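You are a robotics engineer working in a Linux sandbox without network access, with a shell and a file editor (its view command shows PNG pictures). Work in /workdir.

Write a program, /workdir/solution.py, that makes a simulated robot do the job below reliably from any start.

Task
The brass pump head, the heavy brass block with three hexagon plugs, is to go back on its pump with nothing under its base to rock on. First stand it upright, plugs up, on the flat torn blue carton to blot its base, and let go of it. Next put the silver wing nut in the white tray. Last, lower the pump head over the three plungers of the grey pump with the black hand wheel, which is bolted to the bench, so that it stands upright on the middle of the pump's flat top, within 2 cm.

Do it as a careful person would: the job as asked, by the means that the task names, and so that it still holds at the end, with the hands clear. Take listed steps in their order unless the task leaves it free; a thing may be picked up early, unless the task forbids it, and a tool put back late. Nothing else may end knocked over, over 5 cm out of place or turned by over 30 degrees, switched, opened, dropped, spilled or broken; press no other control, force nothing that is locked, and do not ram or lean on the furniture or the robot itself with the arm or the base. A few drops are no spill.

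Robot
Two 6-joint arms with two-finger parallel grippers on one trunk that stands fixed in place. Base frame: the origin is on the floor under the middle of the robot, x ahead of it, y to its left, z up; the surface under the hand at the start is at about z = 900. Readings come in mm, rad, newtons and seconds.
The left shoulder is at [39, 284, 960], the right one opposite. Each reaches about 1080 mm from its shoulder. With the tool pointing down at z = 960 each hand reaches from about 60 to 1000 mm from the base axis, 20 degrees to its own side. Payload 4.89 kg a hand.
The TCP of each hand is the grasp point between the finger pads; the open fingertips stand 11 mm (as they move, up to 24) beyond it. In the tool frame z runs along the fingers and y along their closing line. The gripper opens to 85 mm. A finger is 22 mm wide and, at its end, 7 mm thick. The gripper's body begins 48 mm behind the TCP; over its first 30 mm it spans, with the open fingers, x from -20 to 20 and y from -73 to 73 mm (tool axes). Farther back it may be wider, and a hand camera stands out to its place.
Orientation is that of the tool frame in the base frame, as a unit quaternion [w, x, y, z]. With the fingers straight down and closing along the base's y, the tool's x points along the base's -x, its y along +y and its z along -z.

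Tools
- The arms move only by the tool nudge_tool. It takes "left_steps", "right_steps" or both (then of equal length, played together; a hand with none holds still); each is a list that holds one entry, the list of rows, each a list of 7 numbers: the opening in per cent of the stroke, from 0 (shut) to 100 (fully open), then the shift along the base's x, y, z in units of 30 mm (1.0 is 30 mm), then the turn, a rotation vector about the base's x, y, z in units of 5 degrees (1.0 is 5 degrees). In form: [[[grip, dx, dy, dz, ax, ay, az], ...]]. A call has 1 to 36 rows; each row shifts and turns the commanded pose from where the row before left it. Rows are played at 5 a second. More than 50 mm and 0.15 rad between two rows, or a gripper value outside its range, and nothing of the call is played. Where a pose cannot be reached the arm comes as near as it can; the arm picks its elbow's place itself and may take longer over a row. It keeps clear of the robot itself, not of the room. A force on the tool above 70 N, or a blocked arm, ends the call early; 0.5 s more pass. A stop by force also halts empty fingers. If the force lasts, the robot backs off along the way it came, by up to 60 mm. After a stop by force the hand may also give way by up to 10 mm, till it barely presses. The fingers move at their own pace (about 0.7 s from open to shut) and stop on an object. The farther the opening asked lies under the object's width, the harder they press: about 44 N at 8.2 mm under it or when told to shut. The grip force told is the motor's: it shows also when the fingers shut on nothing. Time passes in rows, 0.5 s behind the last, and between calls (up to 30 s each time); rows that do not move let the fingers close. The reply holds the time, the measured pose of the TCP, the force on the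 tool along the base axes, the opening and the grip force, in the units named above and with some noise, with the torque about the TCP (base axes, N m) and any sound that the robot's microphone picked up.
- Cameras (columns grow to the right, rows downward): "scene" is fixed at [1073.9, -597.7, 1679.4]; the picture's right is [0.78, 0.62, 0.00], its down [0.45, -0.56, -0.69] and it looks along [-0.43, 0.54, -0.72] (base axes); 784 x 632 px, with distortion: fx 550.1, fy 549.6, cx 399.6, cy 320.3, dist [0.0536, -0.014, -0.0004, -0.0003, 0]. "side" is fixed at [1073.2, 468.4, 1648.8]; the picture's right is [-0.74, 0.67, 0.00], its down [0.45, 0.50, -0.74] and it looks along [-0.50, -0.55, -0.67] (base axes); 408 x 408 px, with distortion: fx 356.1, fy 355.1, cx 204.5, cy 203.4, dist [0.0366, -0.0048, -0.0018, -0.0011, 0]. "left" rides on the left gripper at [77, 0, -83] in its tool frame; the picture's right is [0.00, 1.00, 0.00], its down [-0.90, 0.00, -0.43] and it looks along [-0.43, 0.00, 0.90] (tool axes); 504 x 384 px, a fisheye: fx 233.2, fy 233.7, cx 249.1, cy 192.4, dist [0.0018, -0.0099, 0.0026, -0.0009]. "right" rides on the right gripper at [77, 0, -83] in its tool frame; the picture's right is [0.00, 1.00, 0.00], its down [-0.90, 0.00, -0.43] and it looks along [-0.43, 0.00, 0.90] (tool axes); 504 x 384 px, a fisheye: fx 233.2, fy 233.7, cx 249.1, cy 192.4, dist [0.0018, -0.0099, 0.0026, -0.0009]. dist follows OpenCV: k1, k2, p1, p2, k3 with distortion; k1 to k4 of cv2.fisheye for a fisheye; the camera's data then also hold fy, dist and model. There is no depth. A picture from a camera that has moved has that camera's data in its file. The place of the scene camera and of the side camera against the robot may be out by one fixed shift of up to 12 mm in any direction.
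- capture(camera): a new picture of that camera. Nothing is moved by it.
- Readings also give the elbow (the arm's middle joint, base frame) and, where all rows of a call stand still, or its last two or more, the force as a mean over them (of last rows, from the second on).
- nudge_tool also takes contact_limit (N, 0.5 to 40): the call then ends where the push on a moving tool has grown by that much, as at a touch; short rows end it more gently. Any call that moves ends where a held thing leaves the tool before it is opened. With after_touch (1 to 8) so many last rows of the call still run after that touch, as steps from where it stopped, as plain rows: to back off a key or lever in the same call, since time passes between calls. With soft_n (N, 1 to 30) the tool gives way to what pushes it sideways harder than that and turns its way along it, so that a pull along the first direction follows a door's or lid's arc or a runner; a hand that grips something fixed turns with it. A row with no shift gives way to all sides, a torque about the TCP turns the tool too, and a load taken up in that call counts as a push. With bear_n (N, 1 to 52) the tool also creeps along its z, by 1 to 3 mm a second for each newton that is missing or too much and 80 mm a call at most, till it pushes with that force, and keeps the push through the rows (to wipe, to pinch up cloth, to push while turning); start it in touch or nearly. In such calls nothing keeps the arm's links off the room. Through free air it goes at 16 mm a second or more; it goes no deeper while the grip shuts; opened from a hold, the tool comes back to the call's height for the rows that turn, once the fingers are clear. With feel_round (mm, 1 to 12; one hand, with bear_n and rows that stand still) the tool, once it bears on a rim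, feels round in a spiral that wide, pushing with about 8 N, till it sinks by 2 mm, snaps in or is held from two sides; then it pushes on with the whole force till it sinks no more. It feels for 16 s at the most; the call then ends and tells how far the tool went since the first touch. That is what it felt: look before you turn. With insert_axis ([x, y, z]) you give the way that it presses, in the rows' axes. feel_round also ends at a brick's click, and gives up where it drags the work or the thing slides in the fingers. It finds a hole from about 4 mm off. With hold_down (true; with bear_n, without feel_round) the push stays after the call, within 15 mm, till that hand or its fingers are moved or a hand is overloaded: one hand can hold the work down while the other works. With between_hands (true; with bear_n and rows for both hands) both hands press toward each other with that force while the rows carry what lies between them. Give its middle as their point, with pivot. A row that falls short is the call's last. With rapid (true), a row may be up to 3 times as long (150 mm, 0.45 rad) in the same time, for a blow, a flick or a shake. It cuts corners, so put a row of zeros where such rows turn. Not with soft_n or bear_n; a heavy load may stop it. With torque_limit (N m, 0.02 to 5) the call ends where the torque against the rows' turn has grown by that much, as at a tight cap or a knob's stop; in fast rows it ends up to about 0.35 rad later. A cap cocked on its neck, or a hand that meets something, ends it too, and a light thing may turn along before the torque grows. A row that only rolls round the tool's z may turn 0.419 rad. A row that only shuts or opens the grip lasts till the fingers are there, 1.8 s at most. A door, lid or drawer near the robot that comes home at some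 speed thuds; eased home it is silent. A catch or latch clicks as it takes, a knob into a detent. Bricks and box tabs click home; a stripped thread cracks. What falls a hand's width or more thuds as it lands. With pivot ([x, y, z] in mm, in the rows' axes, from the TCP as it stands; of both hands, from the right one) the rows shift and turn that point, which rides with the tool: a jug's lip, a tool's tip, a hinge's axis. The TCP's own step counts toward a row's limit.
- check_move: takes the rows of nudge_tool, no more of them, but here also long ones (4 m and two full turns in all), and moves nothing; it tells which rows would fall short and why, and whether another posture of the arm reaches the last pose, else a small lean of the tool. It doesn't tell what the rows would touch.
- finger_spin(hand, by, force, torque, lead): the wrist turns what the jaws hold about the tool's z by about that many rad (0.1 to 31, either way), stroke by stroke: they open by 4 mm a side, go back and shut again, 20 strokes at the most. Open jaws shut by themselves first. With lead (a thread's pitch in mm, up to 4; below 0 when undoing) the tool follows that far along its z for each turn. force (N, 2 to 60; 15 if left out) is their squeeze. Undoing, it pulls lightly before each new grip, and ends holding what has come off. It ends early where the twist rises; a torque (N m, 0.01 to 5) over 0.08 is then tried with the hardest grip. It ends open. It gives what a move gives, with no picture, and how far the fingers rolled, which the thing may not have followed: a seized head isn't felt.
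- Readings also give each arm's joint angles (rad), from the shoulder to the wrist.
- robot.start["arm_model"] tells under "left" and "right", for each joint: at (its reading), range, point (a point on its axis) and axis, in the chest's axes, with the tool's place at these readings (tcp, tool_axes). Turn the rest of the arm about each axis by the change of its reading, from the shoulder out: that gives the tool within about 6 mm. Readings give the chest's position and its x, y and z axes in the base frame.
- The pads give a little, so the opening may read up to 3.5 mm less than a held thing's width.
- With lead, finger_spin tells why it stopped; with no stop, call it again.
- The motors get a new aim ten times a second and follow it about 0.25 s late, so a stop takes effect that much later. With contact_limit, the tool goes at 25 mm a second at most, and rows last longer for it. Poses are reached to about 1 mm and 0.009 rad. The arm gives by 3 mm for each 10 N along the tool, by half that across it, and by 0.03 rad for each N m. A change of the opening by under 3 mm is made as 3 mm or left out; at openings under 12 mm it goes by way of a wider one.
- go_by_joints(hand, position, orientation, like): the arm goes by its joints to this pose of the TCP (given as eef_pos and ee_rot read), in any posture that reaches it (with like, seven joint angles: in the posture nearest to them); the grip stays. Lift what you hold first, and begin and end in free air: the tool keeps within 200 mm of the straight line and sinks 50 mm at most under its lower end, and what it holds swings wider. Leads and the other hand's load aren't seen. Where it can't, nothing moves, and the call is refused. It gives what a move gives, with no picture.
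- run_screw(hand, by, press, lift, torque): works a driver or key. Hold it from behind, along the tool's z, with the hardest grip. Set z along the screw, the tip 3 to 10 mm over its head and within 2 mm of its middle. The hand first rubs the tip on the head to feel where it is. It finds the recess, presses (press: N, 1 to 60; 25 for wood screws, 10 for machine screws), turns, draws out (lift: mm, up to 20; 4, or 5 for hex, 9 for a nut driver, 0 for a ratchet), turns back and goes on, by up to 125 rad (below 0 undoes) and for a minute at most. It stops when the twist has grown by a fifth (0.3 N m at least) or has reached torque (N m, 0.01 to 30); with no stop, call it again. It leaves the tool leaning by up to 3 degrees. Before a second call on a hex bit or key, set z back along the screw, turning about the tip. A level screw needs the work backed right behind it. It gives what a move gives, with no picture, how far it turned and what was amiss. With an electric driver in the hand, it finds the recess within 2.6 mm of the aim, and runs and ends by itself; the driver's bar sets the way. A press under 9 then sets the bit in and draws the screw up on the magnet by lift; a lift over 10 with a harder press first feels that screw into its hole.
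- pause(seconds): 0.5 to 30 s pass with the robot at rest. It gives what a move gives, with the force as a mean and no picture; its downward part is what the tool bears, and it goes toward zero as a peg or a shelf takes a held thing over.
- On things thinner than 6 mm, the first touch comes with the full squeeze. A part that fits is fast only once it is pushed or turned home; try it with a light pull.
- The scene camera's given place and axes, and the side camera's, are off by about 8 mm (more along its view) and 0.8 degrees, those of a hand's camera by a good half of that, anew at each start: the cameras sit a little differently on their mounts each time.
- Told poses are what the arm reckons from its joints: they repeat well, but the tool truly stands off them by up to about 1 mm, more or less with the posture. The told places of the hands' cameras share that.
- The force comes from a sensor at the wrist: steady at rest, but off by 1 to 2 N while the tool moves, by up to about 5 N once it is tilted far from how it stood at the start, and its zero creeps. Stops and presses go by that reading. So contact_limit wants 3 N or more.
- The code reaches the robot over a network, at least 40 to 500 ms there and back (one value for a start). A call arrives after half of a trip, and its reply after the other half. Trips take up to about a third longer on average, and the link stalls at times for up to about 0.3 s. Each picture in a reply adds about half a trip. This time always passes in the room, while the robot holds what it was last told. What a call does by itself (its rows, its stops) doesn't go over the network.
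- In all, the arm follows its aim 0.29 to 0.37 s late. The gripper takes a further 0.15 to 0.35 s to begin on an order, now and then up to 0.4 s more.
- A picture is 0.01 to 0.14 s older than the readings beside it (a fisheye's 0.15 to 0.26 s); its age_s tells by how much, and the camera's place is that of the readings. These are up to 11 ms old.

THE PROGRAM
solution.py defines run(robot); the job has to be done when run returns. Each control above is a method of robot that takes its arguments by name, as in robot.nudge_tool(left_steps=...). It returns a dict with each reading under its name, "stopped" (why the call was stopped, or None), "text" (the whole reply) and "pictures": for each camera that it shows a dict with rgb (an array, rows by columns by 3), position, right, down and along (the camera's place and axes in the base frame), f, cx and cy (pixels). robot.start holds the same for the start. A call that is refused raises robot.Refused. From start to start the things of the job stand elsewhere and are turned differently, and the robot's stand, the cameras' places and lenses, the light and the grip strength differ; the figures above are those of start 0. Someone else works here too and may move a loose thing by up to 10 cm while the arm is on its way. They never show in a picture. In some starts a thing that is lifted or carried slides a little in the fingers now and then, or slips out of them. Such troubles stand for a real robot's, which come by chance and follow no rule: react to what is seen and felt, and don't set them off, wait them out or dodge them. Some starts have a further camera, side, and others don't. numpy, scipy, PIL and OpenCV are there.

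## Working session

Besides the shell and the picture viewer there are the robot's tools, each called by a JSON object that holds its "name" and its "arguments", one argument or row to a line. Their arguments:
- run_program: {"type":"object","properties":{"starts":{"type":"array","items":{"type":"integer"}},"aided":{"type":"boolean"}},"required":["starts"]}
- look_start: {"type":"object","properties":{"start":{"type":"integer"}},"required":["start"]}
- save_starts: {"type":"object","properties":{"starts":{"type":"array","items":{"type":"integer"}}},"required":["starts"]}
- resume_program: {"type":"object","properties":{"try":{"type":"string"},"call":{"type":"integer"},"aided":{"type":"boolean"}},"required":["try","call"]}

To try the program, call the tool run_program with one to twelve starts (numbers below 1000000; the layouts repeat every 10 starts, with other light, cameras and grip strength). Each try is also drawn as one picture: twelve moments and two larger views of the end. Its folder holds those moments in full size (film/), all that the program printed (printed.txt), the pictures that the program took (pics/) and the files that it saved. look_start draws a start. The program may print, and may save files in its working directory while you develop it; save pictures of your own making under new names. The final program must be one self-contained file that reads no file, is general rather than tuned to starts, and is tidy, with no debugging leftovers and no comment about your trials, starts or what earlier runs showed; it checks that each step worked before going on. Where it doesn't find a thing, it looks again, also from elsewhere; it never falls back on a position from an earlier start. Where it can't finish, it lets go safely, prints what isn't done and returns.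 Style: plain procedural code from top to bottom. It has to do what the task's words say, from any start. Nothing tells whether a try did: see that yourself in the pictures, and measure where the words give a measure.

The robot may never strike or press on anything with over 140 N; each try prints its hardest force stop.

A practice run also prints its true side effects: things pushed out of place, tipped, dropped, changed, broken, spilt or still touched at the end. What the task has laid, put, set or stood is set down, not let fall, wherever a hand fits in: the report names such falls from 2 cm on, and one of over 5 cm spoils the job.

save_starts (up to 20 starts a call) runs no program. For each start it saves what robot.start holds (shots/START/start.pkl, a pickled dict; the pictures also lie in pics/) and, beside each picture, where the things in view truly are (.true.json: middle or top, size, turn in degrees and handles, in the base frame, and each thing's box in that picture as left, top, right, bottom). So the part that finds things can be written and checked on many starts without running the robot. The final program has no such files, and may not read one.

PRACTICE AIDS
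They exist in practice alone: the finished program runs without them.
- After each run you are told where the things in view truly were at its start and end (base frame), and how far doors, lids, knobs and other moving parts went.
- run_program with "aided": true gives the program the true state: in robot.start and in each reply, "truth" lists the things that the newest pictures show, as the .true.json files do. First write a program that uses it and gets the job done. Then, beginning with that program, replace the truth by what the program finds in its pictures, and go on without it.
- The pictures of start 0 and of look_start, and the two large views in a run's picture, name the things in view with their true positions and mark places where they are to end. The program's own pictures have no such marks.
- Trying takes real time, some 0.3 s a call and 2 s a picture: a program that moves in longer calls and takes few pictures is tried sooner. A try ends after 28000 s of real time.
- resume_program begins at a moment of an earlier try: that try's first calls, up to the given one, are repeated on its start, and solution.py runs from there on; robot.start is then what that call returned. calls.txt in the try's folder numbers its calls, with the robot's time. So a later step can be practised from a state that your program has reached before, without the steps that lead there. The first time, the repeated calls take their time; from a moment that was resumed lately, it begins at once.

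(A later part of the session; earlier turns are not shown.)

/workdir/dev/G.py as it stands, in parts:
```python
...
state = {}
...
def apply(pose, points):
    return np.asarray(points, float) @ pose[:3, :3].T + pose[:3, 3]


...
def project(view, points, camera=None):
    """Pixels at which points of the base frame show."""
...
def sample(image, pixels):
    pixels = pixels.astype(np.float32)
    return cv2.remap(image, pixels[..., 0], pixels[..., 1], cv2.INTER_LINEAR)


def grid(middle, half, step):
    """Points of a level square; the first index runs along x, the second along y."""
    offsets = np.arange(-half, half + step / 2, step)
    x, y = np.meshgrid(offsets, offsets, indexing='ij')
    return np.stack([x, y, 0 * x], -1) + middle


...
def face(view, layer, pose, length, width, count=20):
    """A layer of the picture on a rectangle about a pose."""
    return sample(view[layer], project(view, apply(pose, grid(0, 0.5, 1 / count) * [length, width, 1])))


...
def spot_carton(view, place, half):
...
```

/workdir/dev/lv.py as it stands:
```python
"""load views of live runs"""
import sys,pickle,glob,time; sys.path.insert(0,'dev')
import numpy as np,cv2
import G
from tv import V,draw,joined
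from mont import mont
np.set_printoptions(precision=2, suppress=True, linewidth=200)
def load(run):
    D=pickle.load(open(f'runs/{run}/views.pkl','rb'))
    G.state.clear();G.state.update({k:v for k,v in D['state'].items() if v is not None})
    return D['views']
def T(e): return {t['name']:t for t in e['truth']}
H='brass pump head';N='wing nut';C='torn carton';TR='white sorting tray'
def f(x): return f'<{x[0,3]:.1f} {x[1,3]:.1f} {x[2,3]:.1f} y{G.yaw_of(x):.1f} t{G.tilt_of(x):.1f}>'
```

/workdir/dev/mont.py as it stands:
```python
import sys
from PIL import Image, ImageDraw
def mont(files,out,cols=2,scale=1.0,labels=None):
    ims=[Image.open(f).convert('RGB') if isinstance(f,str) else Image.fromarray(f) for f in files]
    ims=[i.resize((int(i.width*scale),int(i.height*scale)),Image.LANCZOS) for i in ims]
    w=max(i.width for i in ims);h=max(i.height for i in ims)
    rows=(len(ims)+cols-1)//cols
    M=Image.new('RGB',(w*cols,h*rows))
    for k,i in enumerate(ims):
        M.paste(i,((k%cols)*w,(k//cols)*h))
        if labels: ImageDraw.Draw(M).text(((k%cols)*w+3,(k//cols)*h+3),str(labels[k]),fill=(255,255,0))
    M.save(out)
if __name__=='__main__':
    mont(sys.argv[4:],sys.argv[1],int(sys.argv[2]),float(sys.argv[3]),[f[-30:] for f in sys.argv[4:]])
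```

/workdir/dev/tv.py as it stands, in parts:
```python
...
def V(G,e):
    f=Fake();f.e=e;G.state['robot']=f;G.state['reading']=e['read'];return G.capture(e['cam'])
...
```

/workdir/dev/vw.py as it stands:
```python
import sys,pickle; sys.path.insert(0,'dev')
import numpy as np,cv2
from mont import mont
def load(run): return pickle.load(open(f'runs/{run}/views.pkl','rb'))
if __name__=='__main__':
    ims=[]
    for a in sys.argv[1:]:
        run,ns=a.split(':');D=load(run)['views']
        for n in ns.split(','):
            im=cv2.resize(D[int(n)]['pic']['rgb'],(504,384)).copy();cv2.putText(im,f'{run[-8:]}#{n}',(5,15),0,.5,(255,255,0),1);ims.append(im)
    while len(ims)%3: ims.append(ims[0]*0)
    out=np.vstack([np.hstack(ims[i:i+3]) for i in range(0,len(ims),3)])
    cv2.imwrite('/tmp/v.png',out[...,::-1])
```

{"name": "run_program", "arguments": {
  "starts": [150,151,152,153,154,155,156,157,158,159],
  "aided": true
}}

```text
start 150: the program ran to its end; ended at 296 s after 104 calls; force stops 0; side effects: none; picture: runs/019_start150/film.png
truly, at the start (base frame, mm): brass pump head middle [550.0, 150.0, 924.0], turned -90.0 degrees; torn carton middle [860.0, -331.0, 908.0], turned -4.0 degrees; wing nut middle [799.0, 107.0, 992.0], turned -90.0 degrees; white sorting tray middle [425.0, -48.0, 909.0], turned -169.0 degrees; pump deck top [790.0, 160.0, 982.0], turned -90.0 degrees; valve plug middle [550.0, 150.0, 951.0], turned -90.0 degrees; valve plug middle [550.0, 180.0, 951.0], turned -90.0 degrees; valve plug middle [550.0, 120.0, 951.0], turned -90.0 degrees; middle pump plunger middle [790.0, 160.0, 991.0], slid to 3.5 (shut -4.0, open 4.0); hex key middle [680.0, 35.0, 902.0], turned -10.0 degrees; left pump plunger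 middle [790.0, 190.0, 987.0], slid to -0.0 (shut -4.0, open 4.0); worn oil seal middle [790.0, 160.0, 984.0], turned -40.0 degrees; worn oil seal middle [790.0, 130.0, 984.0], turned 10.0 degrees; right pump plunger middle [790.0, 130.0, 984.0], slid to -3.5 (shut -4.0, open 4.0); worn oil seal middle [790.0, 190.0, 984.0], turned -90.0 degrees; large o-ring middle [669.0, -136.0, 901.0], turned 20.0 degrees
truly, at the end (base frame, mm): brass pump head middle [790.0, 161.0, 1006.0], turned 90.0 degrees; torn carton middle [860.0, -331.0, 908.0], turned -4.0 degrees; wing nut middle [425.0, -48.0, 914.0], turned -53.0 degrees; white sorting tray middle [425.0, -48.0, 909.0], turned -169.0 degrees; pump deck top [790.0, 160.0, 982.0], turned -90.0 degrees; shop rag middle [449.0, 679.0, 914.0], its own corners [[465.0, 745.0, 901.0], [487.0, 596.0, 903.0], [424.0, 612.0, 917.0], [423.0, 714.0, 901.0]], 42% lying open
truly, parts that move: middle pump plunger slides from -4 (shut) to 4 (open) mm: 3.5 at the start, 3.5 to 3.5 on the way, 3.5 at the end; left pump plunger slides from -4 (shut) to 4 (open) mm: -0 at the start, -0 to -0 on the way, -0 at the end; right pump plunger slides from -4 (shut) to 4 (open) mm: -3.5 at the start, -3.5 to -3.5 on the way, -3.5 at the end; pump hand wheel turns from 0 (shut) to 360 (open) degrees: 0 at the start, 0 to 0 on the way, 0 at the end; torn carton flap turns from 0 (shut) to 120 (open) degrees: 2.4 at the start, 2.4 to 3.5 on the way, 2.4 at the end
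Done: blotting the pump head on the carton
Done: putting the wing nut in the tray
Done: seating the pump head on the pump

start 151: the program ran to its end; ended at 266 s after 98 calls; force stops 0; side effects: none; picture: runs/019_start151/film.png
truly, at the start (base frame, mm): brass pump head middle [450.0, 150.0, 924.0], turned -90.0 degrees; torn carton middle [771.0, -218.0, 907.0], turned -49.0 degrees; wing nut middle [699.0, 107.0, 992.0], turned -90.0 degrees; white sorting tray middle [469.0, -294.0, 909.0], turned 144.0 degrees; pump deck top [690.0, 160.0, 982.0], turned -90.0 degrees; valve plug middle [450.0, 180.0, 951.0], turned -90.0 degrees; valve plug middle [450.0, 150.0, 951.0], turned -90.0 degrees; valve plug middle [450.0, 120.0, 951.0], turned -90.0 degrees; left pump plunger middle [690.0, 190.0, 987.0], slid to -0.0 (shut -4.0, open 4.0); worn oil seal middle [690.0, 190.0, 984.0], turned -90.0 degrees; middle pump plunger middle [690.0, 160.0, 991.0], slid to 3.5 (shut -4.0, open 4.0); worn oil seal middle [690.0, 160.0, 984.0], turned -40.0 degrees; worn oil seal middle [690.0, 130.0, 984.0], turned 10.0 degrees; right pump plunger middle [690.0, 130.0, 984.0], slid to -3.5 (shut -4.0, open 4.0); pump hand wheel middle [690.0, 246.0, 948.0], turned to 0.0 degrees (shut 0.0, open 360.0); hex key middle [580.0, 35.0, 902.0], turned -10.0 degrees
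truly, at the end (base frame, mm): brass pump head middle [690.0, 160.0, 1006.0], turned -90.0 degrees; torn carton middle [772.0, -217.0, 907.0], turned -49.0 degrees; wing nut middle [470.0, -294.0, 914.0], turned -162.0 degrees; white sorting tray middle [469.0, -294.0, 909.0], turned 144.0 degrees; pump deck top [690.0, 160.0, 982.0], turned -90.0 degrees; shop rag middle [349.0, 679.0, 914.0], its own corners [[365.0, 745.0, 901.0], [387.0, 596.0, 903.0], [324.0, 612.0, 917.0], [323.0, 714.0, 901.0]], 42% lying open; seal carrier middle [650.0, -450.0, 906.0], turned -70.0 degrees; steel dip cup middle [705.0, -600.0, 925.0], turned -90.0 degrees; nail brush middle [720.0, 560.0, 917.0], turned -80.0 degrees
truly, parts that move: left pump plunger slides from -4 (shut) to 4 (open) mm: -0 at the start, -0 to -0 on the way, -0 at the end; middle pump plunger slides from -4 (shut) to 4 (open) mm: 3.5 at the start, 3.5 to 3.5 on the way, 3.5 at the end; right pump plunger slides from -4 (shut) to 4 (open) mm: -3.5 at the start, -3.5 to -3.5 on the way, -3.5 at the end; pump hand wheel turns from 0 (shut) to 360 (open) degrees: 0 at the start, 0 to 0 on the way, 0 at the end; torn carton flap turns from 0 (shut) to 120 (open) degrees: -0 at the start, -4.3 to -0 on the way, -4.3 at the end
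Done: blotting the pump head on the carton
Done: putting the wing nut in the tray
Done: seating the pump head on the pump

start 152: the program ran to its end; ended at 403 s after 146 calls; force stops 0; side effects: none; picture: runs/019_start152/film.png
truly, at the start (base frame, mm): brass pump head middle [500.0, 200.0, 924.0], turned -90.0 degrees; torn carton middle [882.0, -265.0, 907.0], turned -172.0 degrees; wing nut middle [749.0, 157.0, 992.0], turned -90.0 degrees; white sorting tray middle [418.0, -19.0, 909.0], turned -85.0 degrees; pump deck top [740.0, 210.0, 982.0], turned -90.0 degrees; valve plug middle [500.0, 200.0, 951.0], turned -90.0 degrees; valve plug middle [500.0, 170.0, 951.0], turned -90.0 degrees; valve plug middle [500.0, 230.0, 951.0], turned -90.0 degrees; middle pump plunger middle [740.0, 210.0, 991.0], slid to 3.5 (shut -4.0, open 4.0); worn oil seal middle [740.0, 180.0, 984.0], turned 10.0 degrees; right pump plunger middle [740.0, 180.0, 984.0], slid to -3.5 (shut -4.0, open 4.0); worn oil seal middle [740.0, 210.0, 984.0], turned -40.0 degrees; left pump plunger middle [740.0, 240.0, 987.0], slid to -0.0 (shut -4.0, open 4.0); worn oil seal middle [740.0, 240.0, 984.0], turned -90.0 degrees; hex key middle [630.0, 85.0, 902.0], turned -10.0 degrees; large o-ring middle [619.0, -86.0, 901.0], turned 20.0 degrees
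truly, at the end (base frame, mm): brass pump head middle [741.0, 210.0, 1006.0], turned -89.0 degrees; torn carton middle [882.0, -266.0, 907.0], turned -172.0 degrees; wing nut middle [418.0, -18.0, 914.0], turned -51.0 degrees; white sorting tray middle [418.0, -19.0, 909.0], turned -85.0 degrees; pump deck top [740.0, 210.0, 982.0], turned -90.0 degrees; shop rag middle [399.0, 729.0, 914.0], its own corners [[415.0, 795.0, 901.0], [437.0, 646.0, 903.0], [374.0, 662.0, 917.0], [373.0, 764.0, 901.0]], 42% lying open
truly, parts that move: middle pump plunger slides from -4 (shut) to 4 (open) mm: 3.5 at the start, 3.5 to 3.5 on the way, 3.5 at the end; right pump plunger slides from -4 (shut) to 4 (open) mm: -3.5 at the start, -3.5 to -3.5 on the way, -3.5 at the end; left pump plunger slides from -4 (shut) to 4 (open) mm: -0 at the start, -0 to -0 on the way, -0 at the end; pump hand wheel turns from 0 (shut) to 360 (open) degrees: 0 at the start, 0 to 0 on the way, 0 at the end; torn carton flap turns from 0 (shut) to 120 (open) degrees: -0 at the start, -6 to -0 on the way, -5.9 at the end; top right spares cabinet drawer slides from 0 (shut) to 125 (open) mm: 0 at the start, 0 to 0 on the way, 0 at the end; middle right spares cabinet drawer slides from 0 (shut) to 125 (open) mm: 0 at the start, 0 to 0 on the way, 0 at the end; top third spares cabinet drawer slides from 0 (shut) to 125 (open) mm: 0 at the start, 0 to 0 on the way, 0 at the end
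The pump head slipped out of the fingers.
Done: blotting the pump head on the carton
The wing nut slipped out of the fingers.
Done: putting the wing nut in the tray
Done: seating the pump head on the pump

start 153: the program ran to its end; ended at 375 s after 147 calls; force stops 0; side effects: none; picture: runs/019_start153/film.png
truly, at the start (base frame, mm): brass pump head middle [500.0, 200.0, 924.0], turned -90.0 degrees; torn carton middle [899.0, -273.0, 907.0], turned -134.0 degrees; wing nut middle [749.0, 157.0, 992.0], turned -90.0 degrees; white sorting tray middle [542.0, -224.0, 909.0], turned -178.0 degrees; pump deck top [740.0, 210.0, 982.0], turned -90.0 degrees; valve plug middle [500.0, 200.0, 951.0], turned -90.0 degrees; valve plug middle [500.0, 170.0, 951.0], turned -90.0 degrees; valve plug middle [500.0, 230.0, 951.0], turned -90.0 degrees; middle pump plunger middle [740.0, 210.0, 991.0], slid to 3.5 (shut -4.0, open 4.0); worn oil seal middle [740.0, 210.0, 984.0], turned -40.0 degrees; worn oil seal middle [740.0, 180.0, 984.0], turned 10.0 degrees; left pump plunger middle [740.0, 240.0, 987.0], slid to -0.0 (shut -4.0, open 4.0); right pump plunger middle [740.0, 180.0, 984.0], slid to -3.5 (shut -4.0, open 4.0); worn oil seal middle [740.0, 240.0, 984.0], turned -90.0 degrees; hex key middle [630.0, 85.0, 902.0], turned -10.0 degrees; pump hand wheel middle [740.0, 296.0, 948.0], turned to 0.0 degrees (shut 0.0, open 360.0)
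truly, at the end (base frame, mm): brass pump head middle [740.0, 211.0, 1006.0], turned -90.0 degrees; torn carton middle [901.0, -274.0, 907.0], turned -134.0 degrees; wing nut middle [547.0, -222.0, 910.0], turned -53.0 degrees; white sorting tray middle [542.0, -224.0, 909.0], turned -178.0 degrees; pump deck top [740.0, 210.0, 982.0], turned -90.0 degrees; shop rag middle [399.0, 729.0, 914.0], its own corners [[415.0, 795.0, 901.0], [437.0, 646.0, 903.0], [374.0, 662.0, 917.0], [373.0, 764.0, 901.0]], 42% lying open
truly, parts that move: middle pump plunger slides from -4 (shut) to 4 (open) mm: 3.5 at the start, 3.5 to 3.5 on the way, 3.5 at the end; left pump plunger slides from -4 (shut) to 4 (open) mm: -0 at the start, -0 to -0 on the way, -0 at the end; right pump plunger slides from -4 (shut) to 4 (open) mm: -3.5 at the start, -3.5 to -3.5 on the way, -3.5 at the end; pump hand wheel turns from 0 (shut) to 360 (open) degrees: 0 at the start, 0 to 0 on the way, 0 at the end; torn carton flap turns from 0 (shut) to 120 (open) degrees: -0 at the start, -6.1 to -0 on the way, -6.1 at the end; top right spares cabinet drawer slides from 0 (shut) to 125 (open) mm: 0 at the start, 0 to 0 on the way, 0 at the end; middle right spares cabinet drawer slides from 0 (shut) to 125 (open) mm: 0 at the start, 0 to 0 on the way, 0 at the end; top third spares cabinet drawer slides from 0 (shut) to 125 (open) mm: 0 at the start, 0 to 0 on the way, 0 at the end
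Done: blotting the pump head on the carton
The wing nut slipped out of the fingers.
Done: putting the wing nut in the tray
Done: seating the pump head on the pump

start 154: the program ran to its end; ended at 328 s after 130 calls; force stops 0; side effects: none; picture: runs/019_start154/film.png
truly, at the start (base frame, mm): brass pump head middle [500.0, 100.0, 924.0], turned -90.0 degrees; torn carton middle [823.0, -300.0, 907.0], turned 64.0 degrees; wing nut middle [749.0, 57.0, 992.0], turned -90.0 degrees; white sorting tray middle [517.0, -272.0, 909.0], turned -66.0 degrees; pump deck top [740.0, 110.0, 982.0], turned -90.0 degrees; valve plug middle [500.0, 130.0, 951.0], turned -90.0 degrees; valve plug middle [500.0, 100.0, 951.0], turned -90.0 degrees; valve plug middle [500.0, 70.0, 951.0], turned -90.0 degrees; middle pump plunger middle [740.0, 110.0, 991.0], slid to 3.5 (shut -4.0, open 4.0); left pump plunger middle [740.0, 140.0, 987.0], slid to -0.0 (shut -4.0, open 4.0); worn oil seal middle [740.0, 110.0, 984.0], turned -40.0 degrees; worn oil seal middle [740.0, 140.0, 984.0], turned -90.0 degrees; worn oil seal middle [740.0, 80.0, 984.0], turned 10.0 degrees; right pump plunger middle [740.0, 80.0, 984.0], slid to -3.5 (shut -4.0, open 4.0); hex key middle [630.0, -15.0, 902.0], turned -10.0 degrees; pump hand wheel middle [740.0, 196.0, 948.0], turned to 0.0 degrees (shut 0.0, open 360.0)
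truly, at the end (base frame, mm): brass pump head middle [739.0, 110.0, 1006.0], turned -90.0 degrees; torn carton middle [822.0, -300.0, 907.0], turned 64.0 degrees; wing nut middle [517.0, -272.0, 914.0], turned -162.0 degrees; white sorting tray middle [517.0, -272.0, 909.0], turned -66.0 degrees; pump deck top [740.0, 110.0, 982.0], turned -90.0 degrees; shop rag middle [399.0, 629.0, 914.0], its own corners [[415.0, 695.0, 901.0], [437.0, 546.0, 903.0], [374.0, 562.0, 917.0], [373.0, 664.0, 901.0]], 42% lying open; seal carrier middle [700.0, -500.0, 906.0], turned -70.0 degrees
truly, parts that move: middle pump plunger slides from -4 (shut) to 4 (open) mm: 3.5 at the start, 3.5 to 3.5 on the way, 3.5 at the end; left pump plunger slides from -4 (shut) to 4 (open) mm: -0 at the start, -0 to -0 on the way, -0 at the end; right pump plunger slides from -4 (shut) to 4 (open) mm: -3.5 at the start, -3.5 to -3.5 on the way, -3.5 at the end; pump hand wheel turns from 0 (shut) to 360 (open) degrees: 0 at the start, 0 to 0 on the way, 0 at the end; torn carton flap turns from 0 (shut) to 120 (open) degrees: -0 at the start, -6.1 to -0 on the way, -6.1 at the end
The pump head slipped out of the fingers.
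The pump head slipped out of the fingers.
Done: blotting the pump head on the carton
Done: putting the wing nut in the tray
Done: seating the pump head on the pump

start 155: the program ran to its end; ended at 276 s after 104 calls; force stops 0; side effects: none; picture: runs/019_start155/film.png
truly, at the start (base frame, mm): brass pump head middle [450.0, 100.0, 924.0], turned -90.0 degrees; torn carton middle [858.0, -383.0, 907.0], turned -156.0 degrees; wing nut middle [699.0, 57.0, 992.0], turned -90.0 degrees; white sorting tray middle [424.0, -339.0, 909.0], turned 113.0 degrees; pump deck top [690.0, 110.0, 982.0], turned -90.0 degrees; valve plug middle [450.0, 100.0, 951.0], turned -90.0 degrees; valve plug middle [450.0, 70.0, 951.0], turned -90.0 degrees; valve plug middle [450.0, 130.0, 951.0], turned -90.0 degrees; water seal middle [580.0, -331.0, 902.0], turned 10.0 degrees; scuffed brass spacer middle [602.0, -299.0, 904.0], turned -70.0 degrees; water seal middle [599.0, -342.0, 902.0], turned -50.0 degrees; large o-ring middle [569.0, -186.0, 901.0], turned 20.0 degrees; oil seal middle [620.0, -273.0, 902.0], turned -90.0 degrees; clean brass spacer middle [628.0, -327.0, 904.0], turned -12.0 degrees; oil seal middle [635.0, -292.0, 902.0], turned -60.0 degrees; large o-ring middle [577.0, -163.0, 902.0], turned -70.0 degrees
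truly, at the end (base frame, mm): brass pump head middle [691.0, 111.0, 1006.0], turned -90.0 degrees; torn carton middle [858.0, -384.0, 907.0], turned -156.0 degrees; wing nut middle [423.0, -339.0, 914.0], turned -168.0 degrees; white sorting tray middle [424.0, -339.0, 909.0], turned 113.0 degrees; pump deck top [690.0, 110.0, 982.0], turned -90.0 degrees; shop rag middle [349.0, 629.0, 914.0], its own corners [[365.0, 695.0, 901.0], [387.0, 546.0, 903.0], [324.0, 562.0, 917.0], [323.0, 664.0, 901.0]], 42% lying open; seal carrier middle [650.0, -500.0, 906.0], turned -70.0 degrees; water seal middle [580.0, -331.0, 902.0], turned 10.0 degrees; water seal middle [599.0, -342.0, 902.0], turned -50.0 degrees; task lamp button middle [670.0, 705.0, 912.0], slid to -0.0 (shut 0.0, open 3.0); steel dip cup middle [705.0, -650.0, 925.0], turned -90.0 degrees; water seal middle [625.0, -353.0, 902.0], turned -90.0 degrees; nail brush middle [720.0, 510.0, 917.0], turned -80.0 degrees
truly, parts that move: left pump plunger slides from -4 (shut) to 4 (open) mm: -0 at the start, -0 to -0 on the way, -0 at the end; middle pump plunger slides from -4 (shut) to 4 (open) mm: 3.5 at the start, 3.5 to 3.5 on the way, 3.5 at the end; pump hand wheel turns from 0 (shut) to 360 (open) degrees: 0 at the start, 0 to 0 on the way, 0 at the end; right pump plunger slides from -4 (shut) to 4 (open) mm: -3.5 at the start, -3.5 to -3.5 on the way, -3.5 at the end; torn carton flap turns from 0 (shut) to 120 (open) degrees: -0 at the start, -6.1 to -0 on the way, -6.1 at the end; top right spares cabinet drawer slides from 0 (shut) to 125 (open) mm: 0 at the start, 0 to 0 on the way, 0 at the end; middle right spares cabinet drawer slides from 0 (shut) to 125 (open) mm: 0 at the start, 0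 to 0 on the way, 0 at the end; top third spares cabinet drawer slides from 0 (shut) to 125 (open) mm: 0 at the start, 0 to 0 on the way, 0 at the end
Done: blotting the pump head on the carton
Done: putting the wing nut in the tray
Done: seating the pump head on the pump

start 156: the program ran to its end; ended at 264 s after 99 calls; force stops 0; side effects: none; picture: runs/019_start156/film.png
truly, at the start (base frame, mm): brass pump head middle [500.0, 200.0, 924.0], turned -90.0 degrees; torn carton middle [892.0, -26.0, 907.0], turned 26.0 degrees; wing nut middle [749.0, 157.0, 992.0], turned -90.0 degrees; white sorting tray middle [541.0, -285.0, 909.0], turned 100.0 degrees; pump deck top [740.0, 210.0, 982.0], turned -90.0 degrees; valve plug middle [500.0, 230.0, 951.0], turned -90.0 degrees; valve plug middle [500.0, 200.0, 951.0], turned -90.0 degrees; valve plug middle [500.0, 170.0, 951.0], turned -90.0 degrees; left pump plunger middle [740.0, 240.0, 987.0], slid to -0.0 (shut -4.0, open 4.0); middle pump plunger middle [740.0, 210.0, 991.0], slid to 3.5 (shut -4.0, open 4.0); worn oil seal middle [740.0, 240.0, 984.0], turned -90.0 degrees; worn oil seal middle [740.0, 210.0, 984.0], turned -40.0 degrees; worn oil seal middle [740.0, 180.0, 984.0], turned 10.0 degrees; right pump plunger middle [740.0, 180.0, 984.0], slid to -3.5 (shut -4.0, open 4.0); pump hand wheel middle [740.0, 296.0, 948.0], turned to 0.0 degrees (shut 0.0, open 360.0); large o-ring middle [619.0, -86.0, 901.0], turned 20.0 degrees
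truly, at the end (base frame, mm): brass pump head middle [739.0, 209.0, 1006.0], turned -90.0 degrees; torn carton middle [892.0, -26.0, 907.0], turned 26.0 degrees; wing nut middle [540.0, -286.0, 914.0], turned -56.0 degrees; white sorting tray middle [541.0, -285.0, 909.0], turned 100.0 degrees; pump deck top [740.0, 210.0, 982.0], turned -90.0 degrees; shop rag middle [399.0, 729.0, 914.0], its own corners [[415.0, 795.0, 901.0], [437.0, 646.0, 903.0], [374.0, 662.0, 917.0], [373.0, 764.0, 901.0]], 42% lying open
truly, parts that move: left pump plunger slides from -4 (shut) to 4 (open) mm: -0 at the start, -0 to -0 on the way, -0 at the end; middle pump plunger slides from -4 (shut) to 4 (open) mm: 3.5 at the start, 3.5 to 3.5 on the way, 3.5 at the end; right pump plunger slides from -4 (shut) to 4 (open) mm: -3.5 at the start, -3.5 to -3.5 on the way, -3.5 at the end; pump hand wheel turns from 0 (shut) to 360 (open) degrees: 0 at the start, 0 to 0 on the way, 0 at the end; torn carton flap turns from 0 (shut) to 120 (open) degrees: -0 at the start, -6.1 to -0 on the way, -6.1 at the end; middle left spares cabinet drawer slides from 0 (shut) to 125 (open) mm: 0 at the start, 0 to 0 on the way, 0 at the end; middle second spares cabinet drawer slides from 0 (shut) to 125 (open) mm: 0 at the start, 0 to 0 on the way, 0 at the end
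Done: blotting the pump head on the carton
Done: putting the wing nut in the tray
Done: seating the pump head on the pump

start 157: the program ran to its end; ended at 77 s after 23 calls; force stops 1, the hardest at 108 N; side effects: none; picture: runs/019_start157/film.png
truly, at the start (base frame, mm): brass pump head middle [450.0, 200.0, 924.0], turned -90.0 degrees; torn carton middle [859.0, 37.0, 907.0], turned 11.0 degrees; wing nut middle [686.0, 163.0, 992.0], turned -3.0 degrees; white sorting tray middle [361.0, -50.0, 909.0], turned -73.0 degrees; pump deck top [690.0, 210.0, 982.0], turned -90.0 degrees; pump hand wheel middle [690.0, 296.0, 948.0], turned to 0.0 degrees (shut 0.0, open 360.0); left pump plunger middle [690.0, 240.0, 987.0], slid to -0.0 (shut -4.0, open 4.0); worn oil seal middle [690.0, 240.0, 984.0], turned -90.0 degrees; valve plug middle [450.0, 230.0, 951.0], turned -90.0 degrees; middle pump plunger middle [690.0, 210.0, 991.0], slid to 3.5 (shut -4.0, open 4.0); worn oil seal middle [690.0, 210.0, 984.0], turned -40.0 degrees; valve plug middle [450.0, 200.0, 951.0], turned -90.0 degrees; worn oil seal middle [690.0, 180.0, 984.0], turned 10.0 degrees; right pump plunger middle [690.0, 180.0, 984.0], slid to -3.5 (shut -4.0, open 4.0); nail brush middle [720.0, 610.0, 917.0], turned -80.0 degrees; valve plug middle [450.0, 170.0, 951.0], turned -90.0 degrees
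truly, at the end (base frame, mm): brass pump head middle [450.0, 200.0, 924.0], turned -90.0 degrees; torn carton middle [859.0, 37.0, 907.0], turned 11.0 degrees; wing nut middle [686.0, 163.0, 992.0], turned -3.0 degrees; white sorting tray middle [361.0, -50.0, 909.0], turned -73.0 degrees; pump deck top [690.0, 210.0, 982.0], turned -90.0 degrees; shop rag middle [349.0, 729.0, 914.0], its own corners [[365.0, 795.0, 901.0], [387.0, 646.0, 903.0], [324.0, 662.0, 917.0], [323.0, 764.0, 901.0]], 42% lying open; valve plug middle [450.0, 230.0, 951.0], turned -90.0 degrees; steel dip cup middle [705.0, -550.0, 925.0], turned -90.0 degrees; seal carrier middle [650.0, -400.0, 906.0], turned -70.0 degrees; valve plug middle [450.0, 200.0, 951.0], turned -90.0 degrees; nail brush middle [720.0, 610.0, 917.0], turned -80.0 degrees
truly, parts that move: pump hand wheel turns from 0 (shut) to 360 (open) degrees: 0 at the start, 0 to 0 on the way, 0 at the end; left pump plunger slides from -4 (shut) to 4 (open) mm: -0 at the start, -0 to -0 on the way, -0 at the end; middle pump plunger slides from -4 (shut) to 4 (open) mm: 3.5 at the start, 3.5 to 3.5 on the way, 3.5 at the end; right pump plunger slides from -4 (shut) to 4 (open) mm: -3.5 at the start, -3.5 to -3.5 on the way, -3.5 at the end; press ram slides from 0 (shut) to 50 (open) mm: -0 at the start, -0 to -0 on the way, -0 at the end; top right spares cabinet drawer slides from 0 (shut) to 125 (open) mm: 0 at the start, 0 to 0 on the way, 0 at the end; middle right spares cabinet drawer slides from 0 (shut) to 125 (open) mm: 0 at the start, 0 to 0 on the way, 0 at the end; bottom right spares cabinet drawer slides from 0 (shut) to 125 (open) mm: 0 at the start, 0 to 0 on the way, 0 at the end
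Stopped, as the right hand was stopped on its way: stopped in row 31 (right hand): the force on the tool passed its limit at 108 N (the readings are from after the stop); the commanded pose is now the measured one. Not done: blotting the pump head on the carton; putting the wing nut in the tray; seating the pump head on the pump

start 158: the program ran to its end; ended at 286 s after 100 calls; force stops 0; side effects: none; picture: runs/019_start158/film.png
truly, at the start (base frame, mm): brass pump head middle [500.0, 150.0, 924.0], turned -90.0 degrees; torn carton middle [865.0, -219.0, 907.0], turned -154.0 degrees; wing nut middle [749.0, 107.0, 992.0], turned -90.0 degrees; white sorting tray middle [515.0, -186.0, 909.0], turned 16.0 degrees; pump deck top [740.0, 160.0, 982.0], turned -90.0 degrees; valve plug middle [500.0, 180.0, 951.0], turned -90.0 degrees; valve plug middle [500.0, 150.0, 951.0], turned -90.0 degrees; valve plug middle [500.0, 120.0, 951.0], turned -90.0 degrees; water seal middle [630.0, -281.0, 902.0], turned 10.0 degrees; scuffed brass spacer middle [651.0, -250.0, 904.0], turned -70.0 degrees; left pump plunger middle [740.0, 190.0, 987.0], slid to -0.0 (shut -4.0, open 4.0); water seal middle [649.0, -292.0, 902.0], turned -50.0 degrees; worn oil seal middle [740.0, 190.0, 984.0], turned -90.0 degrees; middle pump plunger middle [740.0, 160.0, 991.0], slid to 3.5 (shut -4.0, open 4.0); large o-ring middle [619.0, -136.0, 901.0], turned 20.0 degrees; oil seal middle [670.0, -223.0, 902.0], turned -90.0 degrees
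truly, at the end (base frame, mm): brass pump head middle [740.0, 161.0, 1006.0], turned -90.0 degrees; torn carton middle [866.0, -220.0, 907.0], turned -154.0 degrees; wing nut middle [516.0, -187.0, 914.0], turned -53.0 degrees; white sorting tray middle [515.0, -186.0, 909.0], turned 16.0 degrees; pump deck top [740.0, 160.0, 982.0], turned -90.0 degrees; shop rag middle [399.0, 679.0, 914.0], its own corners [[415.0, 745.0, 901.0], [437.0, 596.0, 903.0], [374.0, 612.0, 917.0], [373.0, 714.0, 901.0]], 42% lying open; seal carrier middle [700.0, -450.0, 906.0], turned -70.0 degrees
truly, parts that move: left pump plunger slides from -4 (shut) to 4 (open) mm: -0 at the start, -0 to -0 on the way, -0 at the end; middle pump plunger slides from -4 (shut) to 4 (open) mm: 3.5 at the start, 3.5 to 3.5 on the way, 3.5 at the end; right pump plunger slides from -4 (shut) to 4 (open) mm: -3.5 at the start, -3.5 to -3.5 on the way, -3.5 at the end; pump hand wheel turns from 0 (shut) to 360 (open) degrees: 0 at the start, 0 to 0 on the way, 0 at the end; torn carton flap turns from 0 (shut) to 120 (open) degrees: -0 at the start, -6.1 to -0 on the way, -6.1 at the end; middle left spares cabinet drawer slides from 0 (shut) to 125 (open) mm: 0 at the start, 0 to 0 on the way, 0 at the end
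Done: blotting the pump head on the carton
Done: putting the wing nut in the tray
Done: seating the pump head on the pump

start 159: the program ran to its end; ended at 276 s after 101 calls; force stops 0; side effects: none; picture: runs/019_start159/film.png
truly, at the start (base frame, mm): brass pump head middle [550.0, 100.0, 924.0], turned -90.0 degrees; torn carton middle [878.0, -352.0, 907.0], turned -36.0 degrees; wing nut middle [799.0, 57.0, 992.0], turned -90.0 degrees; white sorting tray middle [588.0, -358.0, 909.0], turned 99.0 degrees; pump deck top [790.0, 110.0, 982.0], turned -90.0 degrees; valve plug middle [550.0, 70.0, 951.0], turned -90.0 degrees; valve plug middle [550.0, 100.0, 951.0], turned -90.0 degrees; valve plug middle [550.0, 130.0, 951.0], turned -90.0 degrees
truly, at the end (base frame, mm): brass pump head middle [791.0, 110.0, 1006.0], turned -90.0 degrees; torn carton middle [878.0, -351.0, 907.0], turned -36.0 degrees; wing nut middle [588.0, -360.0, 914.0], turned -57.0 degrees; white sorting tray middle [588.0, -358.0, 909.0], turned 99.0 degrees; pump deck top [790.0, 110.0, 982.0], turned -90.0 degrees; shop rag middle [449.0, 629.0, 914.0], its own corners [[465.0, 695.0, 901.0], [487.0, 546.0, 903.0], [424.0, 562.0, 917.0], [423.0, 664.0, 901.0]], 42% lying open
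truly, parts that move: left pump plunger slides from -4 (shut) to 4 (open) mm: -0 at the start, -0 to -0 on the way, -0 at the end; middle pump plunger slides from -4 (shut) to 4 (open) mm: 3.5 at the start, 3.5 to 3.5 on the way, 3.5 at the end; pump hand wheel turns from 0 (shut) to 360 (open) degrees: 0 at the start, 0 to 0 on the way, 0 at the end; right pump plunger slides from -4 (shut) to 4 (open) mm: -3.5 at the start, -3.5 to -3.5 on the way, -3.5 at the end; torn carton flap turns from 0 (shut) to 120 (open) degrees: -0 at the start, -6.1 to -0 on the way, -6 at the end
Done: blotting the pump head on the carton
Done: putting the wing nut in the tray
Done: seating the pump head on the pump
```

```bash
cd /workdir && cut -c1-230 runs/019_start157/log.txt; tail -n 8 runs/019_start157/calls.txt | cut -c1-200; grep -n -E "take_head|calibrate|find\(pump" runs/019_start150/log.txt | cut -c1-250; python dev/vw.py 019_start157:0,1,2,$(python -c "
import pickle;n=len(pickle.load(open('runs/019_start157/views.pkl','rb'))['views']);print(f'{n-3},{n-2},{n-1}')")
```

```text
   6.9    TRUE brass pump head [450.0, 200.0, 924.0] y-90.0 t0
   6.9    TRUE torn carton [859.0, 37.0, 907.0] y11.0 t0
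   6.9    TRUE wing nut [686.0, 163.0, 992.0] y-3.0 t0
   6.9    TRUE white sorting tray [361.0, -50.0, 909.0] y-73.0 t0
   6.9 spot_pump(view#0, [650.   0. 900.], 480) -> ((0.90, <692.0 207.0 982.0 y90.0 t0.0>), (0.41, <824.0 225.0 982.0 y90.0 t0.0>), (0.40, <752.0 207.0 982.0 y90.0 t0.0>)) [1.2]
   6.9 spot_pump(view#1, [650.   0. 900.], 480) -> ((0.61, <686.0 219.0 982.0 y90.0 t0.0>), (0.44, <683.0 120.0 982.0 y90.0 t0.0>), (0.42, <683.0 150.0 982.0 y90.0 t0.0>)) [0.9]
   6.9 spot_pump(view#2, [650.   0. 900.], 480) -> ((0.78, <680.0 216.0 982.0 y90.0 t0.0>), (0.47, <680.0 156.0 982.0 y90.0 t0.0>), (0.43, <1031.0 225.0 982.0 y90.0 t0.0>)) [0.9]
   6.9 spot_pump(view#3, [650.   0. 900.], 480) -> ((0.40, <959.0 -471.0 982.0 y132.0 t0.0>), (0.37, <977.0 -402.0 982.0 y132.0 t0.0>), (0.36, <995.0 -423.0 982.0 y132.0 t0.0>)) [0.8]
  20.7 sight_pump(view#4, <692.0 207.0 982.0 y90.0 t0.0>) -> (0.84, <691.1 207.7 982.2 y90.0 t0.2>) [0.4]
  25.6 sight_pump(view#5, <691.1 207.7 982.0 y90.0 t0.0>) -> (0.83, <689.1 209.5 981.9 y90.0 t0.2>) [0.4]
  32.7 sight_pump(view#6, <689.1 209.5 982.0 y90.0 t0.0>) -> (0.88, <693.0 210.2 981.8 y89.9 t0.1>) [0.3]
  48.2 sight_pump(view#7, <693.0 210.2 982.0 y89.9 t0.0>) -> (0.82, <687.2 211.2 981.0 y90.4 t0.9>) [0.4]
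  51.3 sight_pump(view#8, <687.2 211.2 982.0 y90.4 t0.0>) -> (0.79, <687.4 212.8 980.9 y90.4 t0.7>) [0.5]
  55.2 sight_pump(view#9, <687.4 212.8 982.0 y90.4 t0.0>) -> (0.83, <687.5 209.8 981.1 y90.3 t0.8>) [0.4]
  55.2 calibrate -> <690.8 210.1 982.0 y90.2 t0.0> [0.3]
  55.2 spot_carton(view#0, [650.   0. 900.], 480) -> ((0.54, <852.5 -475.0 911.0 y4.0 t0.0>), (0.50, <875.0 -472.5 911.0 y0.0 t0.0>), (0.47, <1000.0 -480.0 911.0 y124.0 t0.0>)) [1.5]
  55.2 spot_carton(view#1, [650.   0. 900.], 480) -> ((0.12, <1010.0 -445.0 911.0 y152.0 t0.0>), (0.11, <857.5 27.5 911.0 y104.0 t0.0>), (0.11, <875.0 55.0 911.0 y12.0 t0.0>)) [1.6]
  55.2 spot_carton(view#2, [650.   0. 900.], 480) -> ((0.61, <840.0 35.0 911.0 y100.0 t0.0>), (0.38, <845.0 7.5 911.0 y100.0 t0.0>), (0.28, <865.0 62.5 911.0 y12.0 t0.0>)) [1.7]
  55.2 spot_carton(view#3, [650.   0. 900.], 480) -> ((0.61, <842.5 -460.0 911.0 y4.0 t0.0>), (0.60, <862.5 -457.5 911.0 y4.0 t0.0>), (0.57, <885.0 -455.0 911.0 y0.0 t0.0>)) [1.6]
  71.1    follow right <841.3 -412.1 1043.1 y178.9 t171.5> off 64.2 w 73.9 F [1.7, 5.8, 1.4] stopped in row 31 (right hand): the force on the tool passed its limit at 108 N (the readings are from after the stop); the commanded pos
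  77.2    follow right <378.8 -557.9 1198.7 y-179.9 t179.2> off 2.7 w 85.1 F [-0.3, 0.2, -0.4] None
  77.2 mount {'left': array([ 1.7, -0.9, -0.2,  0. ,  0.1, -0.2]), 'right': array([-1.9,  0.4,  0.2, -0.6, -0.5, -0.1])} cpu 15
16 48.2 s nudge_tool
17 48.5 s capture
18 51.3 s nudge_tool
19 51.6 s capture
20 55.2 s nudge_tool
21 55.6 s capture
22 71.1 s nudge_tool
23 77.2 s nudge_tool
15:  55.1 calibrate -> <789.9 160.1 982.0 y90.1 t0.0> [0.5]
27:  81.6 find(pump head, None) -> <550.4 150.2 899.4 y90.2 t0.7> [2.4]
28:  81.6 take_head(((37.95, <850.0 -335.0 911.0 y84.0 t0.0>), (40.38, <850.0 -335.0 911.0 y-96.0 t0.0>), (51.45, <850.0 -335.0 911.0 y69.0 t0.0>), (111.45, <850.0 -335.0 911.0 y-111.0 t0.0>), (54.45, <850.0 -335.0 911.0 y99.0 t0.0>))) -> (right, <0.
91: 231.4 find(pump head, <850.9 -331.9 912.7 y85.7 t4.1>) -> <854.7 -332.3 911.2 y85.4 t3.1> [0.6]
92: 231.4 take_head(((0, <789.9 160.1 982.0 y90.1 t0.0>), (60, <789.9 160.1 982.0 y-89.9 t0.0>))) -> (right, <0.0 0.0 53.0 y180.0 t145.0>, <789.9 160.1 982.0 y90.1 t0.0>) [0.7]
```

View /tmp/v.png

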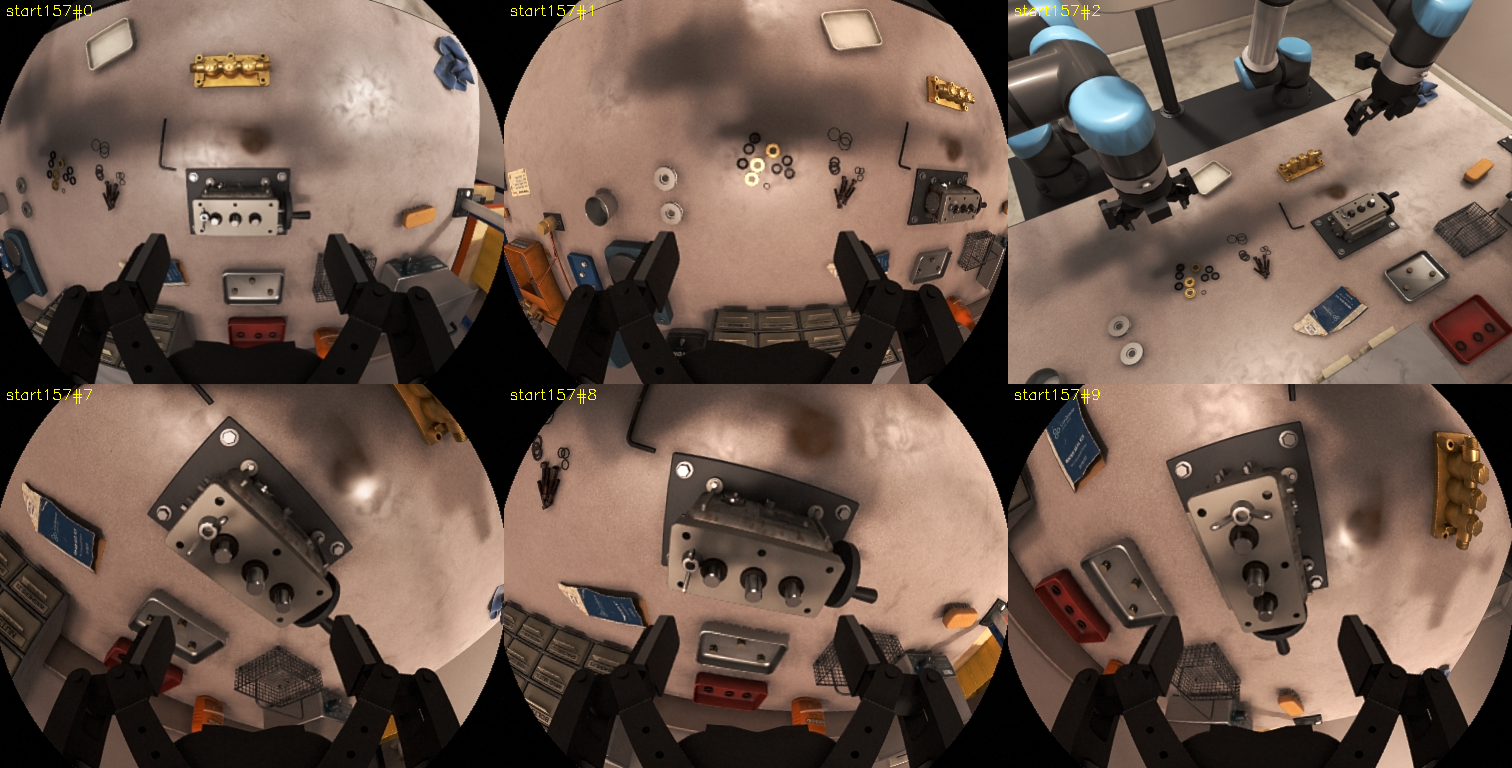

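```bash
cd /workdir && cat > dev/u16.py <<'EOF'
from lv import *
S={}
for d in sorted(glob.glob('runs/01[49]_*')):
    L=load(d[5:]);P=G.state['pump'][:2,3].round(-1)
    for e in L:
        for t in e['truth']:
            c=np.array(t.get('centre',t.get('top',[0,0,0])))
            if 'size' in t and t['name'] not in S: S[t['name']]=(c[:2]-P,c[2],t['size'],t.get('yaw'))
for k,v in sorted(S.items(),key=lambda i:-(i[1][1]+i[1][2][2]/2)):
    if v[1]+v[2][2]/2>935 and 'drawer' not in k: print(k,v[0],'top',v[1]+v[2][2]/2,v[2],v[3])
EOF
python dev/u16.py; python - <<'EOF'
from PIL import Image
import pickle
L=pickle.load(open('/workdir/runs/019_start157/views.pkl','rb'))['views']
a=Image.fromarray(L[3]['pic']['rgb']).resize((816,816));b=Image.open('/workdir/runs/019_start157/film.png');print(b.size);b.thumbnail((1000,816))
im=Image.new('RGB',(1816,816));im.paste(a,(0,0));im.paste(b,(816,0));im.save('/tmp/v.png')
EOF
```

```text
(1280, 1000)Traceback (most recent call last):
  File "/workdir/dev/u16.py", line 9, in <module>
    for k,v in sorted(S.items(),key=lambda i:-(i[1][1]+i[1][2][2]/2)):
               ~~~~~~^^^^^^^^^^^^^^^^^^^^^^^^^^^^^^^^^^^^^^^^^^^^^^^^
  File "/workdir/dev/u16.py", line 9, in <lambda>
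    for k,v in sorted(S.items(),key=lambda i:-(i[1][1]+i[1][2][2]/2)):
                                                       ~~~~~~~^^^
IndexError: list index out of range
```

View /tmp/v.png

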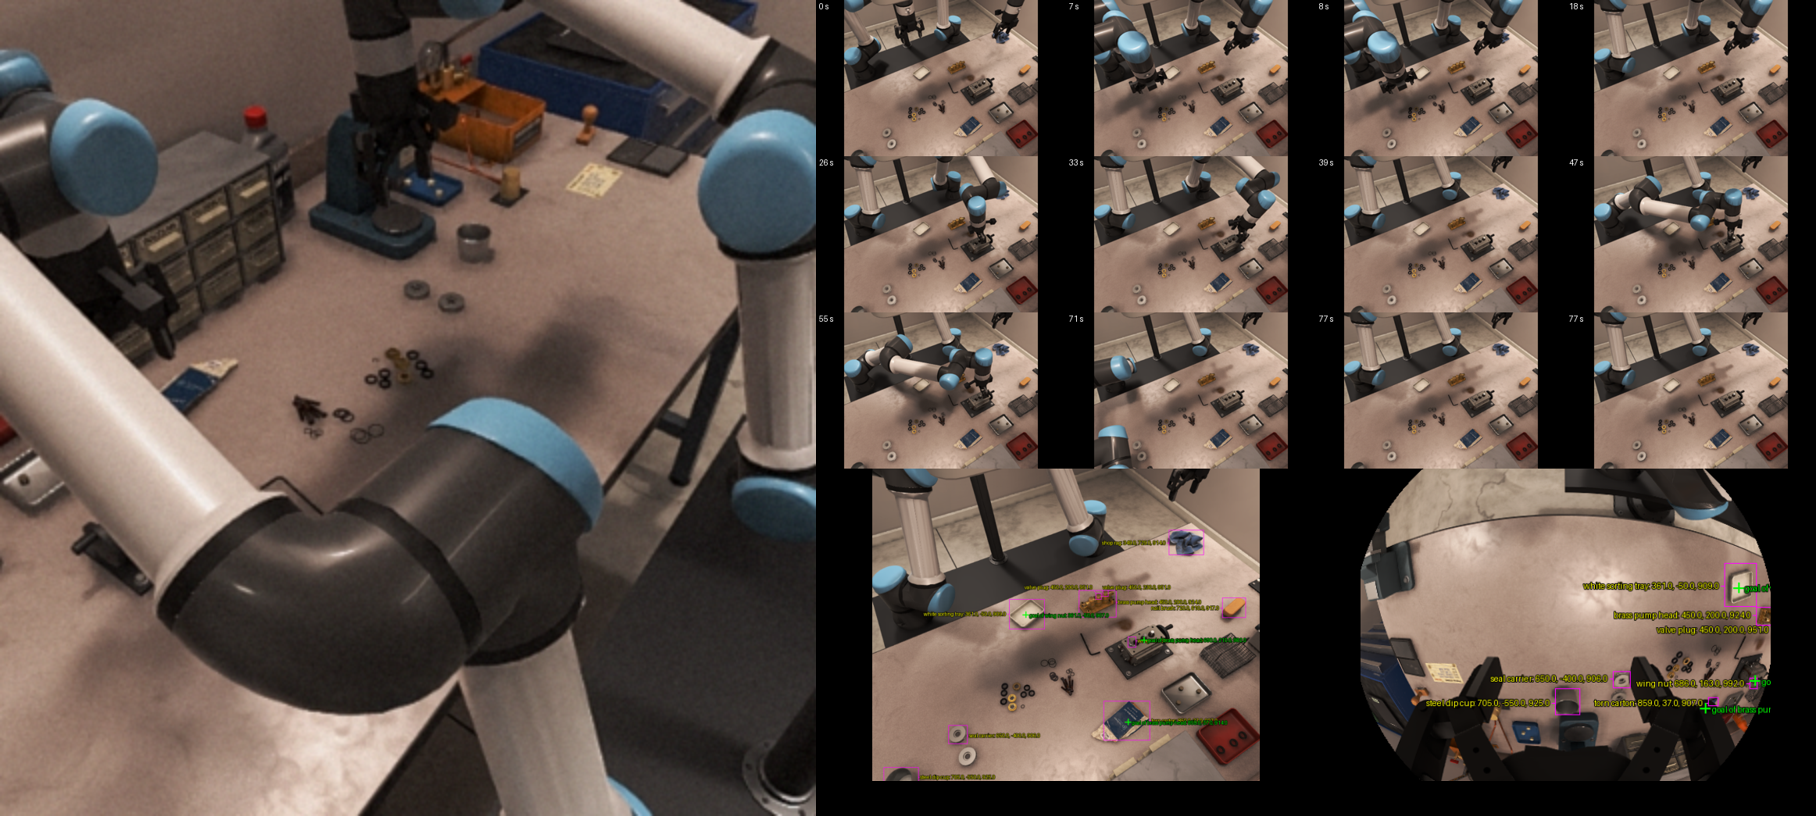

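```bash
cd /workdir && sed -i "s/if 'size' in t and t\['name'\] not in S/if len(t.get('size',[]))==3 and t['name'] not in S/" dev/u16.py && python dev/u16.py; cat > dev/u17.py <<'EOF'
from lv import *
rows=[]
for d in sorted(glob.glob('runs/01[24569]_*')):
    L=load(d[5:]);tr={}
    for e in L[:10]: tr.update(T(e))
    c=np.array(tr[C]['centre']);k=4 if L[3]['cam']=='side' else 3
    for n,e in enumerate(L[:k+6]):
        v=V(G,e)
        for s,p in G.spot_carton(v,G.AREA,G.AREA_HALF):
            if s<.25: continue
            seen=G.face(v,'valid',p,100,54)>.5
            px=G.project(v,G.apply(p,G.grid(0,.5,.05)*[100,54,1]));log=np.log(G.sample(v['tones'],px)+12);col=log-log.mean(2,keepdims=True)-G.state['bench colour'][v['name']]
            ring=np.pad(np.zeros((17,17),bool),2,constant_values=True)
            out=G.face(v,'blue',p,170,120)[ring]
            rows.append([int(d[-3:].strip('t_star')),n if n<k else n-k+4,np.linalg.norm(p[:2,3]-c[:2]),s,seen.mean(),*np.median(col[seen],0),np.mean(out>.3),p[0,3],p[1,3]])
pickle.dump(np.array(rows),open('/tmp/car.pkl','wb'))
EOF
time python dev/u17.py
```

```text
wing nut [  9. -53.] top 1001.5 [38.0, 12.0, 19.0] -90.0
worn oil seal [ 0. 30.] top 986.5 [20.0, 20.0, 5.0] -90.0
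valve plug [-240.   20.] top 957.5 [22.0, 19.0, 13.0] -90.0
brass pump head [-240.  -10.] top 948.0 [132.0, 58.0, 48.0] -90.0
real	5m57.372s
user	5m55.822s
sys	0m2.184s
```

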